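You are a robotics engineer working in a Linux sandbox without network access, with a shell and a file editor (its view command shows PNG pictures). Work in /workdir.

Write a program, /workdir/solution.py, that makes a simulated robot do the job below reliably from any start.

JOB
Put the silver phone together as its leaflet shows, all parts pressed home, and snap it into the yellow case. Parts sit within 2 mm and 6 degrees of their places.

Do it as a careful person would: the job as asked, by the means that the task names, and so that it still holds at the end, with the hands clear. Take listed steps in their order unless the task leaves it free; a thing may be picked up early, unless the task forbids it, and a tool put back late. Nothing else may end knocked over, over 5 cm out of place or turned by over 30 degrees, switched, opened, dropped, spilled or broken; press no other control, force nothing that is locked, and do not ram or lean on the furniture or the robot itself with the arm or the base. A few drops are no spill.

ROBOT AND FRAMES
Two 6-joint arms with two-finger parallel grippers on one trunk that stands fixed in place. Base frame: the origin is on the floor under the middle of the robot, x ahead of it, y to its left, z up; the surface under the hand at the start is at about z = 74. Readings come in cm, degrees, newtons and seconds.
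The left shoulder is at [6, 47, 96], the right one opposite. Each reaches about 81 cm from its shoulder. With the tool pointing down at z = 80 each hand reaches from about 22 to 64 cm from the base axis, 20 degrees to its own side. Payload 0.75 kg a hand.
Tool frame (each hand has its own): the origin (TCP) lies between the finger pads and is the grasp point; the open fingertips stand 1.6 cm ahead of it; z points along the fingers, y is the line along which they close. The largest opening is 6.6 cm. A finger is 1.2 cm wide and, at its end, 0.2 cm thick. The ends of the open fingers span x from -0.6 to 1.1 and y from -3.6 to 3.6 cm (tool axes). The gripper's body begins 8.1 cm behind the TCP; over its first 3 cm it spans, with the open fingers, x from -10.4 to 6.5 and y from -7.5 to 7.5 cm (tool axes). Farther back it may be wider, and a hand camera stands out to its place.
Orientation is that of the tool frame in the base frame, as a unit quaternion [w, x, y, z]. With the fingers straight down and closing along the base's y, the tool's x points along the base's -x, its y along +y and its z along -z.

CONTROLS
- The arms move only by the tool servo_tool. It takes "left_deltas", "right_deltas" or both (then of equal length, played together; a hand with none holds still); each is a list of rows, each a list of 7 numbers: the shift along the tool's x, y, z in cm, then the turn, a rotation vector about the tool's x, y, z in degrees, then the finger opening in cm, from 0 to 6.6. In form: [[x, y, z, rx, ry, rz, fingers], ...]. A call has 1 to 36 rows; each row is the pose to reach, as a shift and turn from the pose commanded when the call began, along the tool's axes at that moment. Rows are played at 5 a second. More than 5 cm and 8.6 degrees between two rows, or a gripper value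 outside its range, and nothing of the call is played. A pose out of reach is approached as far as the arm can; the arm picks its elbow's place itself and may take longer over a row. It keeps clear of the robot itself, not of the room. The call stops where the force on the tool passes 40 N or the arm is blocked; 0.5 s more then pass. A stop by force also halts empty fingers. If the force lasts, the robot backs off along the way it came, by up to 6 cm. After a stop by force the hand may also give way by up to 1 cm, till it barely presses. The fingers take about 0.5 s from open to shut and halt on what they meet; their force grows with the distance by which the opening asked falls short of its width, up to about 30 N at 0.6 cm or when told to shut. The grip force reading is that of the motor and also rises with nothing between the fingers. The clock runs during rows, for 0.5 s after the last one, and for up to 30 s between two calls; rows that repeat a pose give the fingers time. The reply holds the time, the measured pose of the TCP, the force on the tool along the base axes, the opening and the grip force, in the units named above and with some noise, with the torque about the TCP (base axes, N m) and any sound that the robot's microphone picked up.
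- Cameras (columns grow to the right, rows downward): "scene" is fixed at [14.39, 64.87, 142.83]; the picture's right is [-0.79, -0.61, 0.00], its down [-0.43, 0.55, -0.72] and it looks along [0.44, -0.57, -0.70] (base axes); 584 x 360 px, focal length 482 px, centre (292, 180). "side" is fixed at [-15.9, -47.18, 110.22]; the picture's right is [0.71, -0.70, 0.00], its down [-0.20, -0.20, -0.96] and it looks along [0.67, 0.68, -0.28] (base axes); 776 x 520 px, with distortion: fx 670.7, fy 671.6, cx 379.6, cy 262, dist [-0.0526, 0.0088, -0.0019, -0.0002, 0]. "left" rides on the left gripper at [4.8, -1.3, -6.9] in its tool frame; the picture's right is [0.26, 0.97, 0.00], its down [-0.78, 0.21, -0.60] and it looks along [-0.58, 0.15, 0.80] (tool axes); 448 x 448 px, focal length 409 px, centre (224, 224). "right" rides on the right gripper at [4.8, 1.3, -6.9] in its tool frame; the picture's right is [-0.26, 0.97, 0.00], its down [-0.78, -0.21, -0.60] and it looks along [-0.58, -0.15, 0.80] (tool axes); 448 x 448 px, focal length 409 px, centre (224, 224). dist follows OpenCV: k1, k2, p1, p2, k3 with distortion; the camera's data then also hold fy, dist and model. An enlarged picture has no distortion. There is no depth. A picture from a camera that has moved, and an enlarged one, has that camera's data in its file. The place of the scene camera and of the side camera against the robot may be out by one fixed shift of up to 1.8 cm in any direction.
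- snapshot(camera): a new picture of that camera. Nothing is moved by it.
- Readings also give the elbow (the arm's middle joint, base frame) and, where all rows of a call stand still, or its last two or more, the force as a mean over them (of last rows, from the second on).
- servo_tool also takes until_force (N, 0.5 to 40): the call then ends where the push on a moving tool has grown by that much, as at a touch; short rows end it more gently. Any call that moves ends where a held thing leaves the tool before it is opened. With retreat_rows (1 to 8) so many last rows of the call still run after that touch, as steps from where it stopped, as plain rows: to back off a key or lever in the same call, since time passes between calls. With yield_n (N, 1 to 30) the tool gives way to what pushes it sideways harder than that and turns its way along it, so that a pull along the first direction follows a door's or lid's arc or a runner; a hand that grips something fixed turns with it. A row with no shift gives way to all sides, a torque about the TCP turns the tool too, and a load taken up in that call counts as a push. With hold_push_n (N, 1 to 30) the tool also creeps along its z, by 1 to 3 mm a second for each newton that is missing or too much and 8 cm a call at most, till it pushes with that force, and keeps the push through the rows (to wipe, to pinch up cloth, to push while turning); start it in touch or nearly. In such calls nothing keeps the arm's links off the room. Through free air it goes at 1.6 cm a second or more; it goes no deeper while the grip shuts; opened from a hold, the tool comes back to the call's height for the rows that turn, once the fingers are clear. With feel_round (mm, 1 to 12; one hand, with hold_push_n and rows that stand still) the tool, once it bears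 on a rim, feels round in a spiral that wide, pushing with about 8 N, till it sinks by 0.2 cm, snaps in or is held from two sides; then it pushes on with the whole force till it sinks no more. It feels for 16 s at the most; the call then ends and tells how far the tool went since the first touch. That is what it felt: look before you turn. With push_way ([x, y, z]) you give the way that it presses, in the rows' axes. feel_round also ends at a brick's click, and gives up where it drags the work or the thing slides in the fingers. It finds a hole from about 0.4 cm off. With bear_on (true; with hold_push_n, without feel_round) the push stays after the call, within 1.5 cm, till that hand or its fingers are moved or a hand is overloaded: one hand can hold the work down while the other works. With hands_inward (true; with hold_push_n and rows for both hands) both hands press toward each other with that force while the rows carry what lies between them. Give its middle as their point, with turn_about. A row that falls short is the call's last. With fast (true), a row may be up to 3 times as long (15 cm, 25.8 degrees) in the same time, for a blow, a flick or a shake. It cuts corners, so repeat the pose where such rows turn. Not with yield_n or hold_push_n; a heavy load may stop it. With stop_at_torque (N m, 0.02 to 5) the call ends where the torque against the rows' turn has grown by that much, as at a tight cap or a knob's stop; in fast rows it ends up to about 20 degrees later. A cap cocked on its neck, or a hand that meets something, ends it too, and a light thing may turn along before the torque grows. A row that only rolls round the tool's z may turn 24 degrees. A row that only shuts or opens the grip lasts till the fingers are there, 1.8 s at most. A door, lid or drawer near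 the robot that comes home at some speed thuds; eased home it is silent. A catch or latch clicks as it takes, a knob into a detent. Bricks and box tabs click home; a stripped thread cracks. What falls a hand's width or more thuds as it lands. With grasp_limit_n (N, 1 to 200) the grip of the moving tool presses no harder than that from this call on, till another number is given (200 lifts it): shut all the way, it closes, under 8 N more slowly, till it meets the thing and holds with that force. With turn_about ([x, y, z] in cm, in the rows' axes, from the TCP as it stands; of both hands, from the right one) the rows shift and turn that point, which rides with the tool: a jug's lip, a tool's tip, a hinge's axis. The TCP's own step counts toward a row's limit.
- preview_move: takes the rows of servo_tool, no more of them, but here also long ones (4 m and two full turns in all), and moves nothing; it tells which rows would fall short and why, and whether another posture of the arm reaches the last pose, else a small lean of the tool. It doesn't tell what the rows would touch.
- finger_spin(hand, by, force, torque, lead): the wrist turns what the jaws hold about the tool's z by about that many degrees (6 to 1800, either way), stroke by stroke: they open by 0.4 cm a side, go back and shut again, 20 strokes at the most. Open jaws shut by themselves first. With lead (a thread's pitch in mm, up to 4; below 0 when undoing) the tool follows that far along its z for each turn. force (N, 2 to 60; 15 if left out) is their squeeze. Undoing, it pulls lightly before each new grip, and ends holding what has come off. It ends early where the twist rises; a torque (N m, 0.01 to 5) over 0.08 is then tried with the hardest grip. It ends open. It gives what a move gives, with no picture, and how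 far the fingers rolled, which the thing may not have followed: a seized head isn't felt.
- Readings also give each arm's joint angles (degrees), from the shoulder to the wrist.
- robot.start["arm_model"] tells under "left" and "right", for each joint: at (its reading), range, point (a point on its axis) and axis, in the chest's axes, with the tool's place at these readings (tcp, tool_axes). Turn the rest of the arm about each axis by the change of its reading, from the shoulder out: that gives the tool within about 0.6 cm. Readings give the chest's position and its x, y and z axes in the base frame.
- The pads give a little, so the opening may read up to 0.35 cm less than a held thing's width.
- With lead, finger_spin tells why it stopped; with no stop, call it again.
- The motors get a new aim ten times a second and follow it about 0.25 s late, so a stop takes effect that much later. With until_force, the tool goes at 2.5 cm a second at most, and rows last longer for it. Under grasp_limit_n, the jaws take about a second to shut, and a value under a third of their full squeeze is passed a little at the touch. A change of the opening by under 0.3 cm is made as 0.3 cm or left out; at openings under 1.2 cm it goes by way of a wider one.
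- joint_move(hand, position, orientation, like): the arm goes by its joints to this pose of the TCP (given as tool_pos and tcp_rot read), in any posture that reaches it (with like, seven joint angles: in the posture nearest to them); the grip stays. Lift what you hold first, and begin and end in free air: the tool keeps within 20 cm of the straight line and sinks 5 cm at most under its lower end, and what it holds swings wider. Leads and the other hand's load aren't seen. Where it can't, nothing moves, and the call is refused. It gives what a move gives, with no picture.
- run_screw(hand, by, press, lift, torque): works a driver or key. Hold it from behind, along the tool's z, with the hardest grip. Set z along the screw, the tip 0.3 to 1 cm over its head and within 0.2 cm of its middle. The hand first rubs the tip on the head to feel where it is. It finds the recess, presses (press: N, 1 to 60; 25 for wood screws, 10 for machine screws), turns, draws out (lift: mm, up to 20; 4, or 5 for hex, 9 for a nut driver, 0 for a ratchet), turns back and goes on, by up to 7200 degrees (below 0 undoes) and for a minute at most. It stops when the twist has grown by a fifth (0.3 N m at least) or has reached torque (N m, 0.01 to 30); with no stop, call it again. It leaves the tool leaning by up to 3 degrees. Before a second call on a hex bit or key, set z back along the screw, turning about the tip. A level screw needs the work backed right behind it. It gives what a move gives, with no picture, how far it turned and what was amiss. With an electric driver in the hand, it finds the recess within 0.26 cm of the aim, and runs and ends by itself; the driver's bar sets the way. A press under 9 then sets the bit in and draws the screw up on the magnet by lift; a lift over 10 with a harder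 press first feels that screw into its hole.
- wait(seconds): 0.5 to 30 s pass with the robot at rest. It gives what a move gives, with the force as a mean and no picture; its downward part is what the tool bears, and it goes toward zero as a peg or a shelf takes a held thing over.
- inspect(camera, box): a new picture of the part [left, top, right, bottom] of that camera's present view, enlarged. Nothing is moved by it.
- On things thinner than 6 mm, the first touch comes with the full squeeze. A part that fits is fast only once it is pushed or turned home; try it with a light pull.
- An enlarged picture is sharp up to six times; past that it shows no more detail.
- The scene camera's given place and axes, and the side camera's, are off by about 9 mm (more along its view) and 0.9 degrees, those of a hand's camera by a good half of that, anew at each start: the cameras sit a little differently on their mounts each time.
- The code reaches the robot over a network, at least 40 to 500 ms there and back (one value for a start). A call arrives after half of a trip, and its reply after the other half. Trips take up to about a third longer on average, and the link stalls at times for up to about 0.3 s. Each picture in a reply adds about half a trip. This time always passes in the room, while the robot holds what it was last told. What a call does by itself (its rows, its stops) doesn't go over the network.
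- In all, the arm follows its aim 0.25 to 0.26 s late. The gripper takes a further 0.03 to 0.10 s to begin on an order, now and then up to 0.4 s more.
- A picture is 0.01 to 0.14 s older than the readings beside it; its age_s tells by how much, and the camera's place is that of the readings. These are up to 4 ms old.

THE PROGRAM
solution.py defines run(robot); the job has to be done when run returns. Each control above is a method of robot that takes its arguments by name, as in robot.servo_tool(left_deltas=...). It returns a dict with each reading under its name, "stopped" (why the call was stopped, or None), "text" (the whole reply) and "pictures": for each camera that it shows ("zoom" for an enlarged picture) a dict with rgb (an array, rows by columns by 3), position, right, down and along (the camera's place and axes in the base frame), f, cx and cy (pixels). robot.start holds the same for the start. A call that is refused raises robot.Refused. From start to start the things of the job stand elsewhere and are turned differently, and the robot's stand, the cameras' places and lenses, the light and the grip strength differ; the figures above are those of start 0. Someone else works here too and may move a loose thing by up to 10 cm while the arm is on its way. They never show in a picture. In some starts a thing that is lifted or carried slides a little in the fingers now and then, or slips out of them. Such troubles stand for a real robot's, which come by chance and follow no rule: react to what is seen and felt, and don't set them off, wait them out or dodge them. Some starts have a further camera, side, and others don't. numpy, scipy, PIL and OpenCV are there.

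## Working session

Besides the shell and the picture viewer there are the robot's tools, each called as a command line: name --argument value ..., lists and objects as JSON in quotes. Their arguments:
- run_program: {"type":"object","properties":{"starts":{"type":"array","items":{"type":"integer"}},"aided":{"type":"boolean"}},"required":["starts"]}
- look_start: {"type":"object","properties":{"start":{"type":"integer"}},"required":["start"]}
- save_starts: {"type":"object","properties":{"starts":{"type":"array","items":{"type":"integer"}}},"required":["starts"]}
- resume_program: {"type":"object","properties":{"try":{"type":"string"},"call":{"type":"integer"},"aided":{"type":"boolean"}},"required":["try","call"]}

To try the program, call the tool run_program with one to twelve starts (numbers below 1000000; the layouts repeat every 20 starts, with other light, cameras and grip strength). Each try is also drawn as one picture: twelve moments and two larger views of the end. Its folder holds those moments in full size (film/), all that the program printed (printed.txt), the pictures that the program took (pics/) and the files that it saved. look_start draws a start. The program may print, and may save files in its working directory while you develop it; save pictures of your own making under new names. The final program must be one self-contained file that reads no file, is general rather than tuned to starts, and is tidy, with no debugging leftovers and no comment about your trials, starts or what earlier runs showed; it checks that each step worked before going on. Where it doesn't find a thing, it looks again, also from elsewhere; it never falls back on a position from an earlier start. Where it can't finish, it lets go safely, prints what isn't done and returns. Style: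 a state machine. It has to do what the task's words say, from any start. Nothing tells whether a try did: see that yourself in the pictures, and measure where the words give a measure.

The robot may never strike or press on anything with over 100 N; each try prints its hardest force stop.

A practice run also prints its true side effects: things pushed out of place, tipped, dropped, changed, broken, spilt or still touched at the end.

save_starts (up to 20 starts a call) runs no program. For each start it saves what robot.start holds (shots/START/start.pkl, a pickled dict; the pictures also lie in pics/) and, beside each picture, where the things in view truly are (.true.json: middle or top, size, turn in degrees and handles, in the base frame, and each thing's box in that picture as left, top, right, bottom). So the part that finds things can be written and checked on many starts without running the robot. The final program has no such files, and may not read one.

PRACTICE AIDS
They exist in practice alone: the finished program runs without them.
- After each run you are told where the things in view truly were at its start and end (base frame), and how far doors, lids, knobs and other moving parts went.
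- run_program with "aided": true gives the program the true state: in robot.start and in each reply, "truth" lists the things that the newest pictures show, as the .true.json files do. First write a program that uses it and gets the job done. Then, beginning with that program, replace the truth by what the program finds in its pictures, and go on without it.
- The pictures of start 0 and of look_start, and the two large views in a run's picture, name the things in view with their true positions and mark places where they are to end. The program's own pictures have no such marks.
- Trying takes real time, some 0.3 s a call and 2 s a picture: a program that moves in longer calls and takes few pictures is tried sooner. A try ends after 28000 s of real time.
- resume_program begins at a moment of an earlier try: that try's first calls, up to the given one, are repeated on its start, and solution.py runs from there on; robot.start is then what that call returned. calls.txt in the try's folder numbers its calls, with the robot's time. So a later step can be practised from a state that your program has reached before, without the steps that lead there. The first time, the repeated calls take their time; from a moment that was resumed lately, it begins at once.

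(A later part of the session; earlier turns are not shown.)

View /workdir/v/a.jpg

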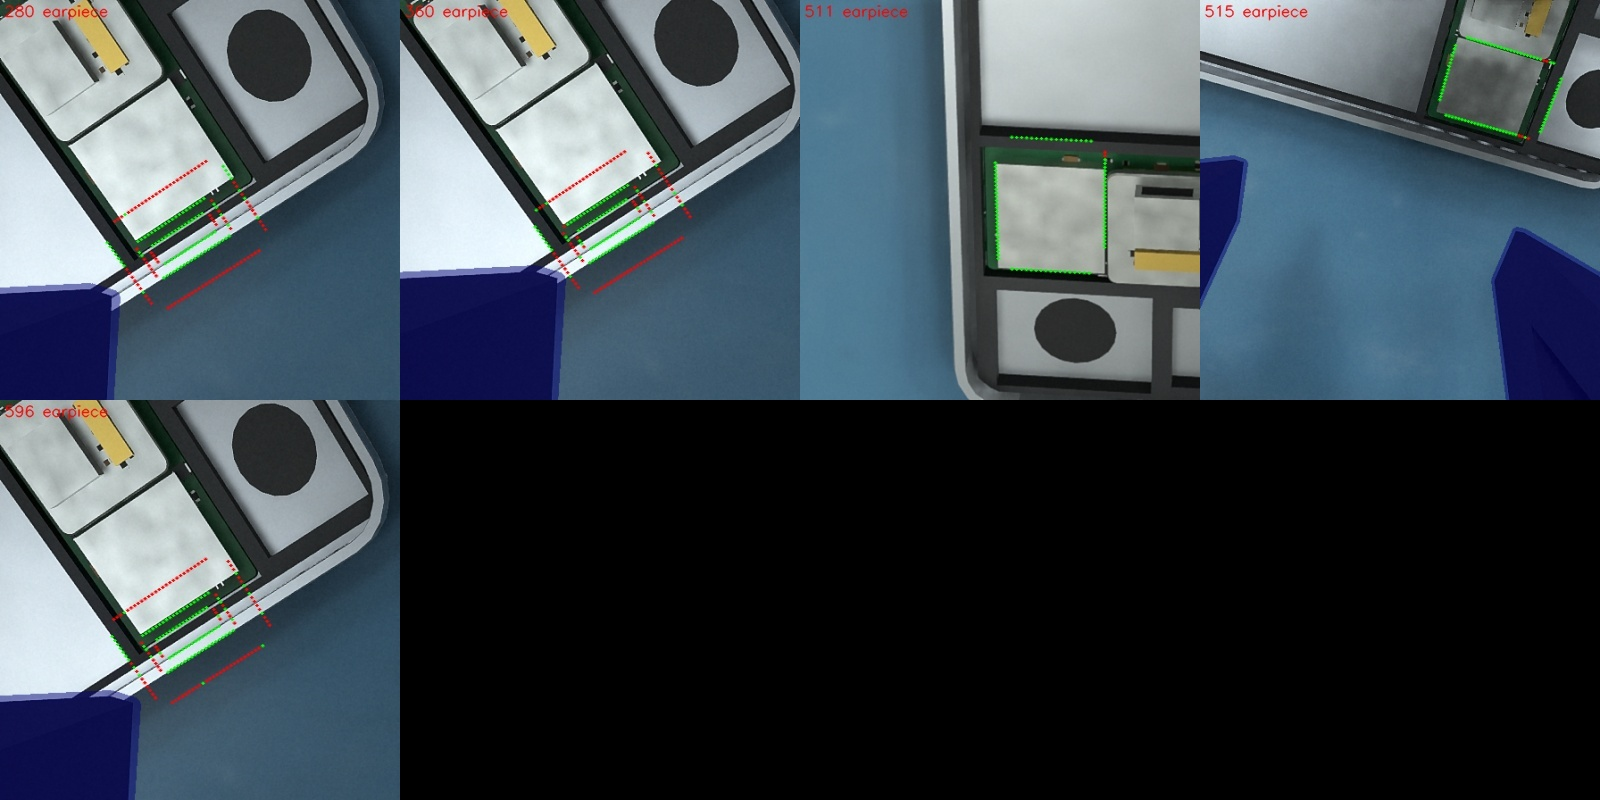

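```bash
cd /workdir && df -h . | tail -1 && wc -l src/*.py
```

```text
/dev/vda        252G   22G   60G  27% /
    74 src/a_geom.py
   275 src/b_vision.py
    61 src/c_fingers.py
   203 src/d_things.py
   255 src/e_arm.py
    61 src/f_map.py
    51 src/g_find.py
    67 src/h_chart.py
   359 src/i_bench.py
   223 src/j_plan.py
   401 src/k_job.py
  2030 total
```

```bash
cd /workdir && cat src/a_geom.py src/b_vision.py
```

```text
import copy
import itertools
import math
from dataclasses import dataclass, replace

import cv2
import numpy as np
from scipy.optimize import least_squares
from scipy.spatial.transform import Rotation


# ---------------------------------------------------------------- rigid motions (cm, degrees)

def pose(position=(0, 0, 0), turn=None):
    T = np.eye(4)
    T[:3, 3] = position
    if turn is not None:
        T[:3, :3] = turn
    return T


def inv(T):
    return pose(-T[:3, :3].T @ T[:3, 3], T[:3, :3].T)


def rot(vector):
    return cv2.Rodrigues(np.radians(np.asarray(vector, float)))[0]


def rotvec(R):
    return Rotation.from_matrix(R[:3, :3]).as_rotvec(degrees=True)


def flat(x, y, z, yaw):
    return pose((x, y, z), rot([0, 0, yaw]))


def yaw_of(T):
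    return math.degrees(math.atan2(T[1, 0] - T[0, 1], T[0, 0] + T[1, 1]))


def tilt_of(T):
    return math.degrees(math.acos(np.clip(T[2, 2], -1, 1)))


def wrap(angle):
    return (angle + 180) % 360 - 180


def carry(T, points):
    return np.asarray(points, float) @ T[:3, :3].T + T[:3, 3]


def nudge(T, step):
    """T shifted and turned along its own axes."""
    return T @ pose(step[:3], rot(step[3:]))


def between(A, B):
    """The shift and turn, along A's axes, that lead from A to B."""
    D = inv(A) @ B
    return np.r_[D[:3, 3], rotvec(D)]


def raised(T, height):
    return pose((0, 0, height)) @ T


def backed(T, distance):
    return T @ pose((0, 0, -distance))


def norm(v):
    return float(np.linalg.norm(v))


# ---------------------------------------------------------------- outlines in pictures

# How the inside of an outline differs in colour from what lies round it.
CONTRAST = {
    "any": (0, 0, 0), "light": (.33, .33, .33), "dark": (-.33, -.33, -.33), "yellow": (.4, .4, -.8),
    "red": (.8, -.4, -.4), "warm": (.7, 0, -.7), "green": (-.9, 1.2, -.3), "blue": (-.7, 0, .7), "pink": (.6, -.2, .7),
    "navy": (-1.2, 0, .95),
}
KEYS = list(CONTRAST)
WEIGHTS = np.array(list(CONTRAST.values()), np.float32)


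def box(x, y, sx, sy, r=0.0):
    """Corners, anticlockwise, of a rectangle with rounded corners."""
    points = []
    for k, (a, b) in enumerate([(1, 1), (-1, 1), (-1, -1), (1, -1)]):
        for t in np.radians(90 * k + (np.linspace(0, 90, 7) if r > 0.3 else np.array([0, 90] if r else [0]))):
            points.append((x + a * (sx / 2 - r) + r * math.cos(t), y + b * (sy / 2 - r) + r * math.sin(t)))
    return np.array(points)


def disc(x, y, r):
    t = np.linspace(0, 2 * math.pi, 16, endpoint=False)
    return np.c_[x + r * np.cos(t), y + r * np.sin(t)]


@dataclass
class Outline:
    """A closed edge at height z. A wall below it ends at 'foot'; seen from its open side, the edge shows there."""
    corners: np.ndarray
    z: float
    contrast: str
    foot: float = None
    hollow: bool = False
    tag: str = ""
    weight: float = 1.0


class Shape:
    """Points along a thing's outlines, and the blocks (low and high corner) of it that can hide them."""

    def __init__(self, outlines, spacing, blocks=(), counts=None):
        rows, self.tags, self.counts = [], [], []
        for o in outlines:
            for a, b in zip(o.corners, np.roll(o.corners, -1, axis=0)):
                length = norm(b - a)
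                n = counts[len(self.counts)] if counts else int(length / spacing + 0.5) * (length > 0.17)
                self.counts.append(n)
                for k in range(n):
                    along = (b - a) / length
                    p = (a + b) / 2 + along * (k - (n - 1) / 2) * (length - min(0.1, length / 2)) / n
                    rows.append([*p, o.z, o.z if o.foot is None else o.foot, along[1], -along[0],
                                 -1 if o.hollow else 1, KEYS.index(o.contrast), o.weight])
                    self.tags.append(o.tag)
        rows = np.array(rows)
        self.top, self.foot, self.side = rows[:, :3], rows[:, 3], rows[:, 6]
        self.out = np.c_[rows[:, 4:6], np.zeros(len(rows))]
        self.along = np.cross([0, 0, 1], self.out)
        self.key, self.weight = rows[:, 7].astype(int), rows[:, 8]
        self.tags = np.array(self.tags)
        self.blocks = np.array(blocks, float).reshape(-1, 2, 3)

    def seen_from(self, eye):
        """The edge points as they show from this place, and which of them are in plain view."""
        points = self.top.copy()
        facing = self.side * np.einsum("ij,ij->i", eye - points, self.out) > 0
        points[facing, 2] = self.foot[facing]
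        return points, ~hidden(points, eye, self.blocks)


def hidden(points, eye, blocks):
    ray = eye - points
    ray[np.abs(ray) < 1e-9] = 1e-9
    gone = np.zeros(len(points), bool)
    for low, high in blocks:
        a, b = (low + 0.01 - points) / ray, (high - 0.01 - points) / ray
        gone |= np.maximum(np.minimum(a, b).max(1), 0) < np.maximum(a, b).min(1)
    return gone


class Picture:
    """A picture, the pixels that show the room rather than the hand, and its camera's given pose."""

    def __init__(self, data):
        self.rgb = np.asarray(data["rgb"], np.float32)
        self.f, self.centre = data["f"], np.array([data["cx"], data["cy"]]) - 0.5
        axes = np.array([data["right"], data["down"], data["along"]]).T
        self.given = pose(data["position"], Rotation.from_matrix(axes).as_matrix())
        self.clear = np.ones(self.rgb.shape[:2], np.uint8)
        self.blurs = {}

    def project(self, points):
        return self.f * points[..., :2] / np.maximum(points[..., 2:], 0.3) + self.centre

    def blurred(self, level):
        if level not in self.blurs:
            self.blurs[level] = cv2.GaussianBlur(self.rgb, (0, 0), 0.6 * 2 ** level)
        return self.blurs[level]

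    def shows(self, pixels, margin=2):
        h, w = self.clear.shape
        u, v = np.round(pixels).astype(int).T
        inside = (u >= margin) & (u < w - margin) & (v >= margin) & (v < h - margin)
        return inside & (self.clear[v.clip(0, h - 1), u.clip(0, w - 1)] > 0)

    def cover(self, points, grow=0):
        """Marks the hull of these points (camera axes) as hidden."""
        hull = cv2.convexHull(np.round(self.project(points)).clip(-2e4, 2e4).astype(np.int32))
        cv2.fillConvexPoly(self.clear, hull, 0)
        if grow:
            cv2.polylines(self.clear, [hull], True, 0, int(2 * grow))

    def cover_beyond(self, normal):
        """Marks as hidden what lies behind the plane through the camera that has this normal."""
        v, u = np.ogrid[:self.clear.shape[0], :self.clear.shape[1]]
        self.clear[normal[0] * (u - self.centre[0]) + normal[1] * (v - self.centre[1]) + normal[2] * self.f < 0] = 0


def find_edges(picture, points, along, out, key, reach):
    """Looks across each edge (camera axes), up to 'reach' cm or 2 px to both sides.

    Gives the pixels found, the directions across, the contrast there and the reach in pixels."""
    pixels = picture.project(points)
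    way = picture.project(points + 0.01 * along) - pixels
    way /= np.linalg.norm(way, axis=1, keepdims=True) + 1e-12
    across = np.c_[way[:, 1], -way[:, 0]]
    across *= np.sign(np.einsum("ij,ij->i", across, picture.project(points + 0.01 * out) - pixels) + 1e-12)[:, None]
    span = max(2.0, reach * picture.f / np.median(points[:, 2]))
    level = max(0, round(math.log2(span / 5)))
    step = 0.5 * 2 ** level
    n = int(span / step) + 1
    offsets = np.arange(-n - 2, n + 3) * step
    profile = 0
    for side in (-2, 0, 2):
        grid = (pixels + side * step * way)[:, None] + offsets[None, :, None] * across[:, None]
        profile = profile + cv2.remap(picture.blurred(level), grid.astype(np.float32), None, cv2.INTER_CUBIC,
                                      borderMode=cv2.BORDER_REPLICATE) / 3
    gain = np.clip(100 / (profile.mean((1, 2), keepdims=True) + 1), 1, 2.2)       # for edges that lie in shadow
    change = (profile[:, :-2] - profile[:, 2:]) * 2.5 * gain
    response = np.where((key == 0)[:, None], np.linalg.norm(change, axis=2) * 0.577,
                        np.einsum("ijk,ik->ij", change, WEIGHTS[key]))
    left, mid, right = response[:, :-2], response[:, 1:-1], response[:, 2:]
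    peaks = np.where((mid > left) & (mid >= right) & (mid > 0), mid, 0)
    best = np.argmax(np.sqrt(peaks) * np.exp(-0.7 * (offsets[2:-2] / span) ** 2), axis=1)
    i = np.arange(len(points))
    a, b, c = left[i, best], mid[i, best], right[i, best]
    shift = offsets[2:-2][best] + step * np.clip(0.5 * (c - a) / np.maximum(2 * b - a - c, 1e-6), -0.5, 0.5)
    return pixels + shift[:, None] * across, across, peaks[i, best], span


@dataclass
class Fit:
    T: np.ndarray       # the thing in the camera's axes
    score: float        # share of the edges in view that were found where they belong
    seen: float         # share of the edges that are in view
    info: np.ndarray    # inverse covariance of a nudge of T, from the pictures alone
    pull: np.ndarray    # that matrix times the nudge that the pictures alone would ask for
    found: np.ndarray   # for each edge point: 1 found, 0 missing, nan out of view

    @property
    def merit(self):
        return self.score * min(1.0, 0.4 + self.seen)


def fuse(first, second):
    """The pose that best agrees with two fits, which are given in the same axes."""
    pull = first.pull + second.pull + second.info @ between(first.T, second.T)
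    return nudge(first.T, np.linalg.solve(first.info + second.info + np.diag([4, 4, 4, 0.01, 0.01, 0.01]), pull))


def edges_of(pictures, shape, T, reach, use=None):
    """For each picture: the shape's points in view, where their edges were found, and how sure that is."""
    points, visible = shape.seen_from(inv(T)[:3, 3])
    if use is not None:
        visible = visible & use
    inside = carry(T, points)
    for picture in pictures:
        i = np.flatnonzero(visible & picture.shows(picture.project(inside)) & (inside[:, 2] > 2))
        if len(i):
            pixels, across, contrast, span = find_edges(picture, inside[i], shape.along[i] @ T[:3, :3].T,
                                                        shape.out[i] @ T[:3, :3].T, shape.key[i], reach)
            sure = np.clip((contrast - 4) / 12, 0, 1) * picture.shows(pixels)
            yield picture, i, points[i], pixels, across, sure, span


def fit(pictures, shape, guess, spread, reaches=(0.3, 0.15, 0.07, 0.03, 0.015), use=None, start=None):
    """Lays the shape over pictures taken from one place. 'spread' tells how far the guess may be out."""
    T = (guess if start is None else start).copy()
    prior = np.diag(1 / np.square(spread))
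    found = np.full(len(shape.top), np.nan)
    for reach in reaches:
        views = list(edges_of(pictures, shape, T, reach, use))
        for round_ in range(5):
            info, pull = np.zeros((6, 6)), np.zeros(6)
            found[:] = np.nan
            for picture, i, points, pixels, across, sure, span in views:
                inside = carry(T, points)
                miss = np.einsum("ij,ij->i", pixels - picture.project(inside), across)
                slope = np.c_[across, -np.einsum("ij,ij->i", across, inside[:, :2]) / inside[:, 2]]
                slope = slope * (picture.f / inside[:, 2:]) @ T[:3, :3]
                J = np.c_[slope, np.radians(np.cross(points, slope))]
                scale = max(0.35, span * (0.5, 0.35, 0.25, 0.18, 0.18)[round_])
                w = shape.weight[i] * sure / (1 + (miss / scale) ** 2) ** 2 / (1.5 * scale) ** 2
                info += J.T @ (w[:, None] * J)
                pull += J.T @ (w * miss)
                near = np.abs(miss) < np.maximum(0.9, 0.02 * picture.f / inside[:, 2])
                found[i] = np.fmax(found[i], near * sure)
            step = np.linalg.solve(info + prior, pull + prior @ between(T, guess))
            T, pull = nudge(T, step), pull - info @ step
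    shown = ~np.isnan(found)
    score = np.average(found[shown], weights=shape.weight[shown]) if shown.any() else 0.0
    return Fit(T, float(score), float(shape.weight[shown].sum() / shape.weight.sum()), info, pull, found)


def from_above(picture, plane, half, cell):
    """The picture as a map of the x-y plane of 'plane' (camera axes), and which cells of it are in view."""
    n = 2 * int(half / cell) + 1
    K = np.array([[picture.f, 0, picture.centre[0]], [0, picture.f, picture.centre[1]], [0, 0, 1]])
    H = K @ plane[:3, [0, 1, 3]] @ np.array([[cell, 0, -(n // 2) * cell], [0, cell, -(n // 2) * cell], [0, 0, 1]])
    level = max(0, round(math.log2(0.7 * cell * picture.f / max(plane[2, 3], 8))))
    flags = cv2.INTER_LINEAR | cv2.WARP_INVERSE_MAP
    view = cv2.warpPerspective(picture.blurred(level), H, (n, n), flags=flags, borderMode=cv2.BORDER_REPLICATE)
    clear = cv2.warpPerspective(picture.clear * 255, H, (n, n), flags=flags) > 250
    v, u = np.mgrid[:n, :n]
    return view, clear & (H[2, 0] * u + H[2, 1] * v + H[2, 2] > 2)


def search(picture, shape, plane, half, yaws, cell, count=3, use=None):
    """Poses on 'plane' (camera axes), within 'half' cm of its origin, at which the shape's edges match best."""
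    eye = inv(plane)[:3, 3]
    level = float(np.median(shape.top[:, 2]))
    pad = int((np.linalg.norm(shape.top[:, :2], axis=1).max() + 1) / cell) + 2
    n = 2 * int(half / cell) + 1
    view, clear = from_above(picture, plane @ pose((0, 0, level)), (n // 2 + pad + 0.5) * cell, cell)
    clear = cv2.erode(clear.astype(np.uint8), np.ones((3, 3), np.uint8))
    gx, gy = cv2.Sobel(view, cv2.CV_32F, 1, 0) / 4, cv2.Sobel(view, cv2.CV_32F, 0, 1) / 4
    maps = {}

    def response(key, sector):
        sector %= 12 if key == 0 else 24
        if (key, sector) not in maps:
            c, s = math.cos(sector * math.pi / 12), math.sin(sector * math.pi / 12)
            if key == 0:
                size = np.sqrt((gx * gx + gy * gy).mean(2))
                part = np.sqrt(np.square(c * gx + s * gy).mean(2))
            else:
                x, y = gx @ WEIGHTS[key], gy @ WEIGHTS[key]
                size, part = np.hypot(x, y), np.maximum(-(c * x + s * y), 0)
            match = ((part / (size + 1e-3)) ** 8 * size / (size + 12) * clear).astype(np.float32)
            maps[key, sector] = 0.5 * (match + cv2.dilate(match, np.ones((3, 3), np.uint8))) + 0.15 * (1 - clear)
        return maps[key, sector]

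    best, best_yaw = np.zeros((n, n), np.float32), np.zeros((n, n), np.float32)
    for yaw in yaws:
        turn = flat(0, 0, 0, yaw)
        points, visible = shape.seen_from(carry(inv(turn), eye))
        i = np.flatnonzero(visible if use is None else visible & use)
        i = i[np.linspace(0, len(i) - 1, min(len(i), 130)).astype(int)]
        points, out = carry(turn, points[i]), shape.out[i] @ turn[:3, :3].T
        spots = points[:, :2] + (points[:, :2] - eye[:2]) * (points[:, 2:] - level) / (eye[2] - points[:, 2:])
        spots = np.round(spots / cell).astype(int).clip(-pad, pad) + pad
        sectors = np.round(np.arctan2(out[:, 1], out[:, 0]) * 12 / math.pi).astype(int)
        total = np.zeros((n, n), np.float32)
        for (u, v), key, sector, w in zip(spots, shape.key[i], sectors, shape.weight[i] / shape.weight[i].sum()):
            total += np.float32(w) * response(key, sector)[v:v + n, u:u + n]
        best_yaw[total > best] = yaw
        best = np.maximum(best, total)
    results = []
    for _ in range(count):
        v, u = np.unravel_index(np.argmax(best), best.shape)
        results.append((float(best[v, u]), plane @ flat((u - n // 2) * cell, (v - n // 2) * cell, 0, best_yaw[v, u])))
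        cv2.circle(best, (int(u), int(v)), max(2, pad // 5), 0, -1)
    return results
```

```bash
cd /workdir && cat src/d_things.py src/c_fingers.py
```

```text
# ---------------------------------------------------------------- the things of the job
# Each thing's origin is the middle of its underside. Once put together, all have their axes alike.

TABLE = 74.0
BOARD_TOP, RISER_TOP = 0.47, 1.3            # parts lie ready on foam risers, which stand on two boards
FLOOR, RIB, RIM = 0.107, 0.337, 0.626       # heights within the frame
CASE_FLOOR, CASE_WALL = 0.15, 0.86
DOWN = pose(turn=np.diag([-1.0, 1, -1]))    # a hand that points down
OPEN = 6.6
LEANS = (0, 12, -12, 22, -22, 29, -29, 35, -35)

POCKETS = {
    "camera": (-5.151, 1.252, 1.768, 2.271), "earpiece": (-5.150, -1.248, 1.467, 2.170),
    "logic": (-2.901, 0, 2.267, 5.069), "battery": (1.293, 0, 5.762, 5.068), "speaker": (5.191, 1.530, 1.667, 1.708),
    "charger": (5.189, -0.231, 1.664, 1.526), "motor": (5.190, -1.761, 1.664, 1.224),
}


@dataclass
class Grasp:
    hand: np.ndarray        # in the thing's axes
    width: float
    opening: float          # of the jaws on their way down
    lean: float
    bite: float             # how far the fingertips reach down the sides
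    cost: float


def grasps(outline, turns, bite, shifts=(0,), wall=None, drawback=0, rooms=(1.4, 0.7, 0.3)):
    """Ways to take a block with this outline between the fingertips: across its whole width, or by one wall that thick."""
    middle, size = outline.corners.mean(0), np.ptp(outline.corners, axis=0)
    for turn, shift, lean in itertools.product(turns, shifts, LEANS):
        width = size[1 if turn % 180 == 0 else 0]
        for side in (0,) if wall is None else (-1, 1):
            place = (shift, side * (width - (wall or 0)) / 2, 0.3 * abs(math.sin(math.radians(lean))) - bite)
            hand = flat(*middle, outline.z, turn) @ pose(place, rot([0, lean, 0])) @ DOWN
            cost = drawback + 0.06 * abs(lean) + 0.25 * abs(shift)
            for room in rooms:
                yield Grasp(hand, wall or width, min(OPEN, (wall or width) + room), lean, bite, cost + 0.55 / room - 0.39)


def block(corners, low, high):
    return [[*corners.min(0), low], [*corners.max(0), high]]


def walls(sx, sy, thick, height):
    x, y = sx / 2, sy / 2
    return [[[-x, -y, 0], [x, thick - y, height]], [[-x, y - thick, 0], [x, y, height]],
            [[-x, -y, 0], [thick - x, y, height]], [[x - thick, -y, 0], [x, y, height]]]


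def ribs(sx, sy):
    """The frame's inside, but for its pockets."""
    xs = sorted({-sx / 2, sx / 2, *[round(x + side * w / 2, 1) for x, _, w, _ in POCKETS.values() for side in (-1, 1)]})
        cuts = [y + side * h / 2 for x, y, w, h in POCKETS.values() if abs(a + b - 2 * x) < w for side in (-1, 1)]
        ys = sorted([-sy / 2, sy / 2, *cuts])
        yield from ([[a, c, 0], [b, d, RIB]] for c, d in zip(ys[::2], ys[1::2]))


class Thing:
    """How a thing looks (outlines, blocks), what room it takes (solids), how it is held and where it belongs."""

    def __init__(self, key, name, size, outlines, spacing, blocks=(), solids=None, turns=360):
        self.key, self.name, self.size, self.turns = key, name, np.array(size), turns
        self.outlines, self.blocks, self.spacing = outlines, list(blocks), spacing
        self.shape = Shape(outlines, spacing, blocks)
        self.solids = solids or [block(box(0, 0, *size[:2]), 0, size[2])]
        self.grasps, self.squeeze, self.snaps = [], 10, True
        self.slack = np.array((0.2, 2) if self.wide else (0.12, 3))     # cm and degrees by which a push may find it off its seat
        self.base, self.seat, self.drop = None, None, 0.0
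        self.T, self.lost, self.level, self.half_seen = None, True, False, False
        self.face_down, self.reverse = False, None      # shape, solids, grasps and symmetry the other way up

    def belongs(self, base, place, drop):
        """Its seat in another thing, and the least height over that seat from which it is let go."""
        self.base, self.seat, self.drop = base, pose(place), drop

    @property
    def wide(self):
        return self.size.max() > 10

    def corners(self, grow=0.0):
        x, y, h = self.size[0] / 2 + grow, self.size[1] / 2 + grow, self.size[2]
        return np.array([(a, b, c) for c in (0, h) for a, b in [(x, y), (-x, y), (-x, -y), (x, -y)]])

    def footprint(self, grow=0.0, T=None):
        return carry(self.T if T is None else T, self.corners(grow)[:4])[:, :2].astype(np.float32)

    def turn_over(self):
        """From now on the thing is taken to lie the other way up."""
        (self.shape, self.solids, self.grasps, self.turns), self.reverse = self.reverse, (self.shape, self.solids, self.grasps, self.turns)
        self.face_down = not self.face_down

    def outlines_beside(self, part):
        """Those that still show with this part in its seat."""
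        return [o for o in self.outlines if part.key not in (o.tag, "screen")]

    def take_in(self, part):
        """From now on the part is a piece of this thing."""
        x, y, z = part.seat[:3, 3]
        added = part.outlines if part.size.max() > 5.5 else part.outlines[1:]
        self.outlines = self.outlines_beside(part) + [
            replace(o, corners=o.corners + (x, y), z=o.z + z, foot=o.foot and o.foot + z) for o in added]
        self.shape = Shape(self.outlines, self.spacing, self.blocks)
        self.solids = self.solids + list(np.array(part.solids) + (x, y, z))
        self.size[2] = max(self.size[2], z + part.size[2])
        self.grasps = [grasp for grasp in self.grasps if grasp.width > 1]       # now too heavy to be held by one wall


def make_board():
    return Thing("board", "parts board", (17, 17, BOARD_TOP), [Outline(box(0, 0, 17, 17, 0.4), BOARD_TOP, "light")], 0.4, turns=90)


def make_riser(size):
    """The foam under a part of this size."""
    sx, sy, height = size[0] - 0.5, size[1] - 0.5, RISER_TOP - BOARD_TOP
    return Thing("riser", "riser", (sx, sy, height), [Outline(box(0, 0, sx, sy), height, "pink")], 0.2, turns=180)


def make_case():
    outlines = [Outline(box(0, 0, 13.293, 6.375, 1.12), 0.823, "yellow", 0.243),
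                Outline(box(-5.157, 1.247, 1.71, 1.71), 0.17, "blue", 0.128, True, "frame")]
    solids = walls(13.3, 6.38, 0.21, CASE_WALL) + [block(box(0, 0, 13.3, 6.38), 0, CASE_FLOOR)]
    case = Thing("case", "yellow case", (13.3, 6.38, CASE_WALL), outlines, 0.2, walls(13.1, 6.2, 0.12, 0.8), solids)
    case.grasps = [*grasps(outlines[0], (0, 180), 0.42, (0, -2, 2, -4, 4), 0.2), *grasps(outlines[0], (90, 270), 0.42, wall=0.2)]
    case.squeeze = 20
    return case


def make_frame(case):
    outlines = [Outline(box(*place), RIB, "light", FLOOR, True, key) for key, place in POCKETS.items()]
    outlines += [Outline(box(-2.901, 0, 1.206, 3.008), FLOOR, "warm", tag="logic"),
                 Outline(disc(-5.150, 1.252, 0.606), FLOOR, "dark", tag="camera"),
                 Outline(box(0, 0, 12.46, 5.56, 0.75), RIM, "dark"),
                 Outline(box(0, 0, 12.78, 5.885, 0.9), RIM, "warm", weight=0.5)]
    rim = walls(12.78, 5.885, 0.16, RIM)
    bends = [block(np.array([(6.3, 2.85), corner]) * sides, 0, RIM)
             for corner in [(5.7, 2.67), (5.92, 2.47), (6.11, 2.27)] for sides in itertools.product((1, -1), repeat=2)]
    solids = [*rim, *bends, *ribs(12.78, 5.885), block(outlines[-1].corners, 0, FLOOR)]
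    frame = Thing("frame", "phone", (12.78, 5.885, RIM), outlines, 0.15, rim, solids)
    frame.grasps = [*grasps(outlines[-1], (0, 180), 0.43, (0, -1.2, 1.2, -2.4, 2.4)), *grasps(outlines[-1], (0, 180), 0.25, (0.6,), 0.16, 6),
                    *grasps(outlines[-1], (90, 270), 0.3, (-1.4, 1.4), 0.16, 12)]
    frame.squeeze, frame.slack[0] = 22, 0.4
    frame.belongs(case, (0, 0, CASE_FLOOR), CASE_WALL - CASE_FLOOR + 0.13)
    return frame


def make_parts(frame):
    """The parts, in the leaflet's order."""
    def part(key, name, size, outlines, spacing=0.07, raised=(), turns=360, bite=0.29, shifts=(0, -0.3, 0.3)):
        blocks = [block(outlines[k].corners, outlines[0].z, outlines[k].z) for k in raised]
        thing = Thing(key, name, size, outlines, spacing, blocks, turns=turns)
        ways = (0, 180) if size[0] > OPEN else (0, 90, 180, 270)
        thing.grasps = list(grasps(outlines[0], ways, bite, shifts))
        back = Outline(outlines[0].corners, size[2], "any", size[2] + outlines[0].foot - outlines[0].z)
        thing.reverse = Shape([back], spacing), thing.solids, list(grasps(back, ways, 0.27)), 180
        if key in POCKETS:
            thing.belongs(frame, (*POCKETS[key][:2], FLOOR), RIB - FLOOR + 0.05)
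        return thing

    logic = part("logic", "logic board", (2.2, 5.0, 0.29), [
        Outline(box(0, 0, 2.202, 5.004, 0.1), 0.087, "green", 0.05), Outline(box(0, 1.555, 1.815, 1.512), 0.284, "light"),
        Outline(box(-0.403, -0.095, 0.903, 1.295), 0.29, "dark", 0.087, tag="shield", weight=0.3),
        Outline(box(0.601, -0.097, 0.418, 1.315), 0.287, "warm", tag="shield"),
        Outline(box(0.101, -1.951, 1.324, 0.817), 0.278, "red")], 0.1, (1, 2, 3, 4))
    shield = part("shield", "shield lid", (1.9, 1.67, 0.11), [
        Outline(box(0, 0, 1.893, 1.668, 0.1), 0.106, "any", 0.05), Outline(box(-0.468, 0, 0.296, 0.9), 0.21, "yellow", 0.106),
        Outline(box(0.348, 0, 0.875, 0.89), 0.375, "any", weight=0.6)], raised=(1, 2))
    earpiece = part("earpiece", "earpiece", (1.4, 2.1, 0.37), [
        Outline(box(0, 0, 1.404, 2.105, 0.1), 0.341, "dark", 0.05, weight=0.3), Outline(box(0, 0, 0.614, 1.414), 0.376, "light"),
        Outline(box(0, 0, 0.305, 1.106), 0.376, "dark")], turns=180)
    camera = part("camera", "camera module", (1.7, 2.2, 0.42), [
        Outline(box(0, 0, 1.694, 2.192, 0.1), 0.401, "any", 0.05), Outline(box(0.381, 0, 0.865, 0.905), 0.43, "warm"),
        Outline(box(0.6, 0, 0.302, 0.996), 0.431, "dark")])
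    charger = part("charger", "charging board", (1.6, 1.46, 0.39), [
        Outline(box(0, 0, 1.605, 1.459, 0.1), 0.096, "navy", 0.05), Outline(box(-0.451, 0, 0.31, 0.92), 0.222, "yellow"),
        Outline(box(0.351, 0, 0.86, 0.893), 0.396, "any")], raised=(1, 2))
    for board in (logic, charger):
        board.solids = [block(o.corners, 0, o.z) for o in board.outlines]
    logic.grasps += grasps(logic.outlines[1], (90, 270), 0.18, drawback=3)
    charger.grasps += grasps(charger.outlines[2], (0, 180), 0.28, drawback=2, rooms=(0.3,))
    motor = part("motor", "vibration motor", (1.6, 1.165, 0.37), [
        Outline(box(0, 0, 1.603, 1.166, 0.1), 0.355, "warm", 0.05), Outline(box(0, 0, 1.018, 0.617), 0.376, "blue")], turns=180)
    speaker = part("speaker", "loudspeaker", (1.6, 1.64, 0.4), [
        Outline(box(0, 0, 1.601, 1.643, 0.1), 0.378, "dark", 0.05, weight=0.3), Outline(disc(0, 0, 0.614), 0.411, "light"),
        Outline(disc(0, 0, 0.319)[::2], 0.411, "dark")], turns=180)
    battery = part("battery", "battery", (5.69, 4.99, 0.41), [
        Outline(box(0, 0, 5.69, 4.99, 0.12), 0.413, "red", 0.056), Outline(box(2.353, 0, 0.812, 4.804), 0.413, "green"),
        Outline(box(2.405, -1.207, 0.379, 1.087), 0.413, "dark")], 0.15, bite=0.32, shifts=(0, -0.8, 0.8, -1.6, 1.6))
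    screen = part("screen", "screen", (12.64, 5.744, 0.305), [
        Outline(box(0, 0, 12.64, 5.744, 0.8), 0.305, "any", 0.144),
        Outline(np.array([(-5.829, -1.158), (-5.829, -2.594), (-4.331, -2.594)]), 0.305, "yellow", tag="mark"),
        Outline(box(-6.003, 0, 0.213, 1.34, 0.08), 0.305, "light")], 0.15, shifts=(0, -1.2, 1.2, -2.4, 2.4))
    shield.belongs(frame, (-2.9, -0.1, 0.39), 0.1)
    screen.belongs(frame, (0, 0, 0.54), 0.3)
    battery.squeeze = screen.squeeze = 16
    shield.slack[0] = 0.1
    for tight in (earpiece, motor, speaker):
        tight.snaps, tight.slack = False, np.array((0.055, 2.5))
    return [logic, shield, earpiece, camera, charger, motor, speaker, battery, screen]


# ---------------------------------------------------------------- the fingers as the hand's camera sees them

TIP = pose((0.37, 0, 1.6))      # the hand's frame: the middle of the fingertips' ends, in the tool frame
TIP_HALF = 0.50                 # half a fingertip's width
TIP_THICK = 0.153
OUTER_EDGE = np.array([0.198, 0.4385, -1])      # ways in which a finger's long edges run back from its tip
FAR_EDGE = np.array([-0.344, 0.092, -1])


def finger_corners(opening):
    """Outer, inner and far corner of the tip of the finger on the +y side (hand axes)."""
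    y = opening / 2
    return np.array([[TIP_HALF, y + TIP_THICK, 0.02], [TIP_HALF, y, 0], [-TIP_HALF, y, 0]])


class FingerEdges:
    """The edges of both open fingers, made to be fitted like a Shape."""

    def __init__(self, opening):
        outer, inner, far = finger_corners(opening)
        rows = []
        for a, b, out, n in [(outer, inner, (0, 0, 1), 3), (inner, far, (0, -1, 0.5), 10),
                             (outer, outer + 2.2 * OUTER_EDGE, (0, 1, 0), 20), (far, far + 2.2 * FAR_EDGE, (0, -1, 0), 20)]:
            for t in np.linspace(0.3, 0.7, n) if n == 3 else np.linspace(0.08, 0.92, n):
                rows += [np.array([a + t * (b - a), (b - a) / norm(b - a), out]) * (1, side, 1) for side in (1, -1)]
        self.top, self.along, self.out = np.array(rows).transpose(1, 0, 2)
        self.key, self.weight = np.full(len(rows), KEYS.index("dark")), np.ones(len(rows))

    def seen_from(self, eye):
        inner_face = self.out[:, 1] * self.top[:, 1] < 0
        return self.top, ~inner_face | ((self.top[:, 1] - eye[1]) * np.sign(self.top[:, 1]) > 0.5)


def find_mount(picture, opening, given):
    """Where the hand's camera truly sits in the hand's frame, judged by the open fingers in its picture."""
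    edges = FingerEdges(opening)
    points, out = carry(inv(given), edges.top), edges.out @ given[:3, :3]
    light = cv2.GaussianBlur(picture.rgb.max(2), (0, 0), 1.5)
    lateral = np.arange(-2.4, 2.41, 0.1)
    shifts = np.array(np.meshgrid(lateral, lateral, np.arange(-3.3, 3.31, 0.3))).reshape(3, -1).T
    score = np.zeros(len(shifts))
    for point, way in zip(points, out):
        pixels = [picture.project(point + shifts + side * way).astype(np.float32)[None] for side in (0.12, -0.12)]
        a, b = [np.hstack([cv2.remap(light, part, None, cv2.INTER_LINEAR, borderValue=-1e4)
                           for part in np.array_split(p, 4, axis=1)])[0] for p in pixels]
        score += np.where((a >= 0) & (b >= 0), np.clip((a - b) / (np.abs(a + b) + 20), -0.3, 0.3), 0.05)
    guess = pose(shifts[np.argmax(score)]) @ inv(given)
    return fit([picture], edges, guess, (1, 1, 1, 0.7, 0.7, 0.7), (0.25, 0.15, 0.08, 0.04, 0.02))


def cover_fingers(picture, mount, opening):
    outer, inner, far = finger_corners(opening)
    y = opening / 2
    wedge = [outer, inner, far, outer + 5.3 * OUTER_EDGE, (1.6, y + 0.3, -5.3), far + 5.3 * FAR_EDGE]
    knuckle = [(x, y + dy, z) for x, dy, z in [(1.85, 0.45, -5.6), (1.6, 2.7, -5.1), (1.9, 0.45, -7.3), (1.9, 2.9, -7.3),
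                                               (-2.4, 0.4, -5.3), (-2.6, 0.4, -7.5), (-2.6, 2.9, -7.5)]]
    for part in (wedge, knuckle):
        for side in (1, -1):
            picture.cover(carry(inv(mount), np.array(part) * (1, side, 1)), 2.5 + picture.f / 400)
```

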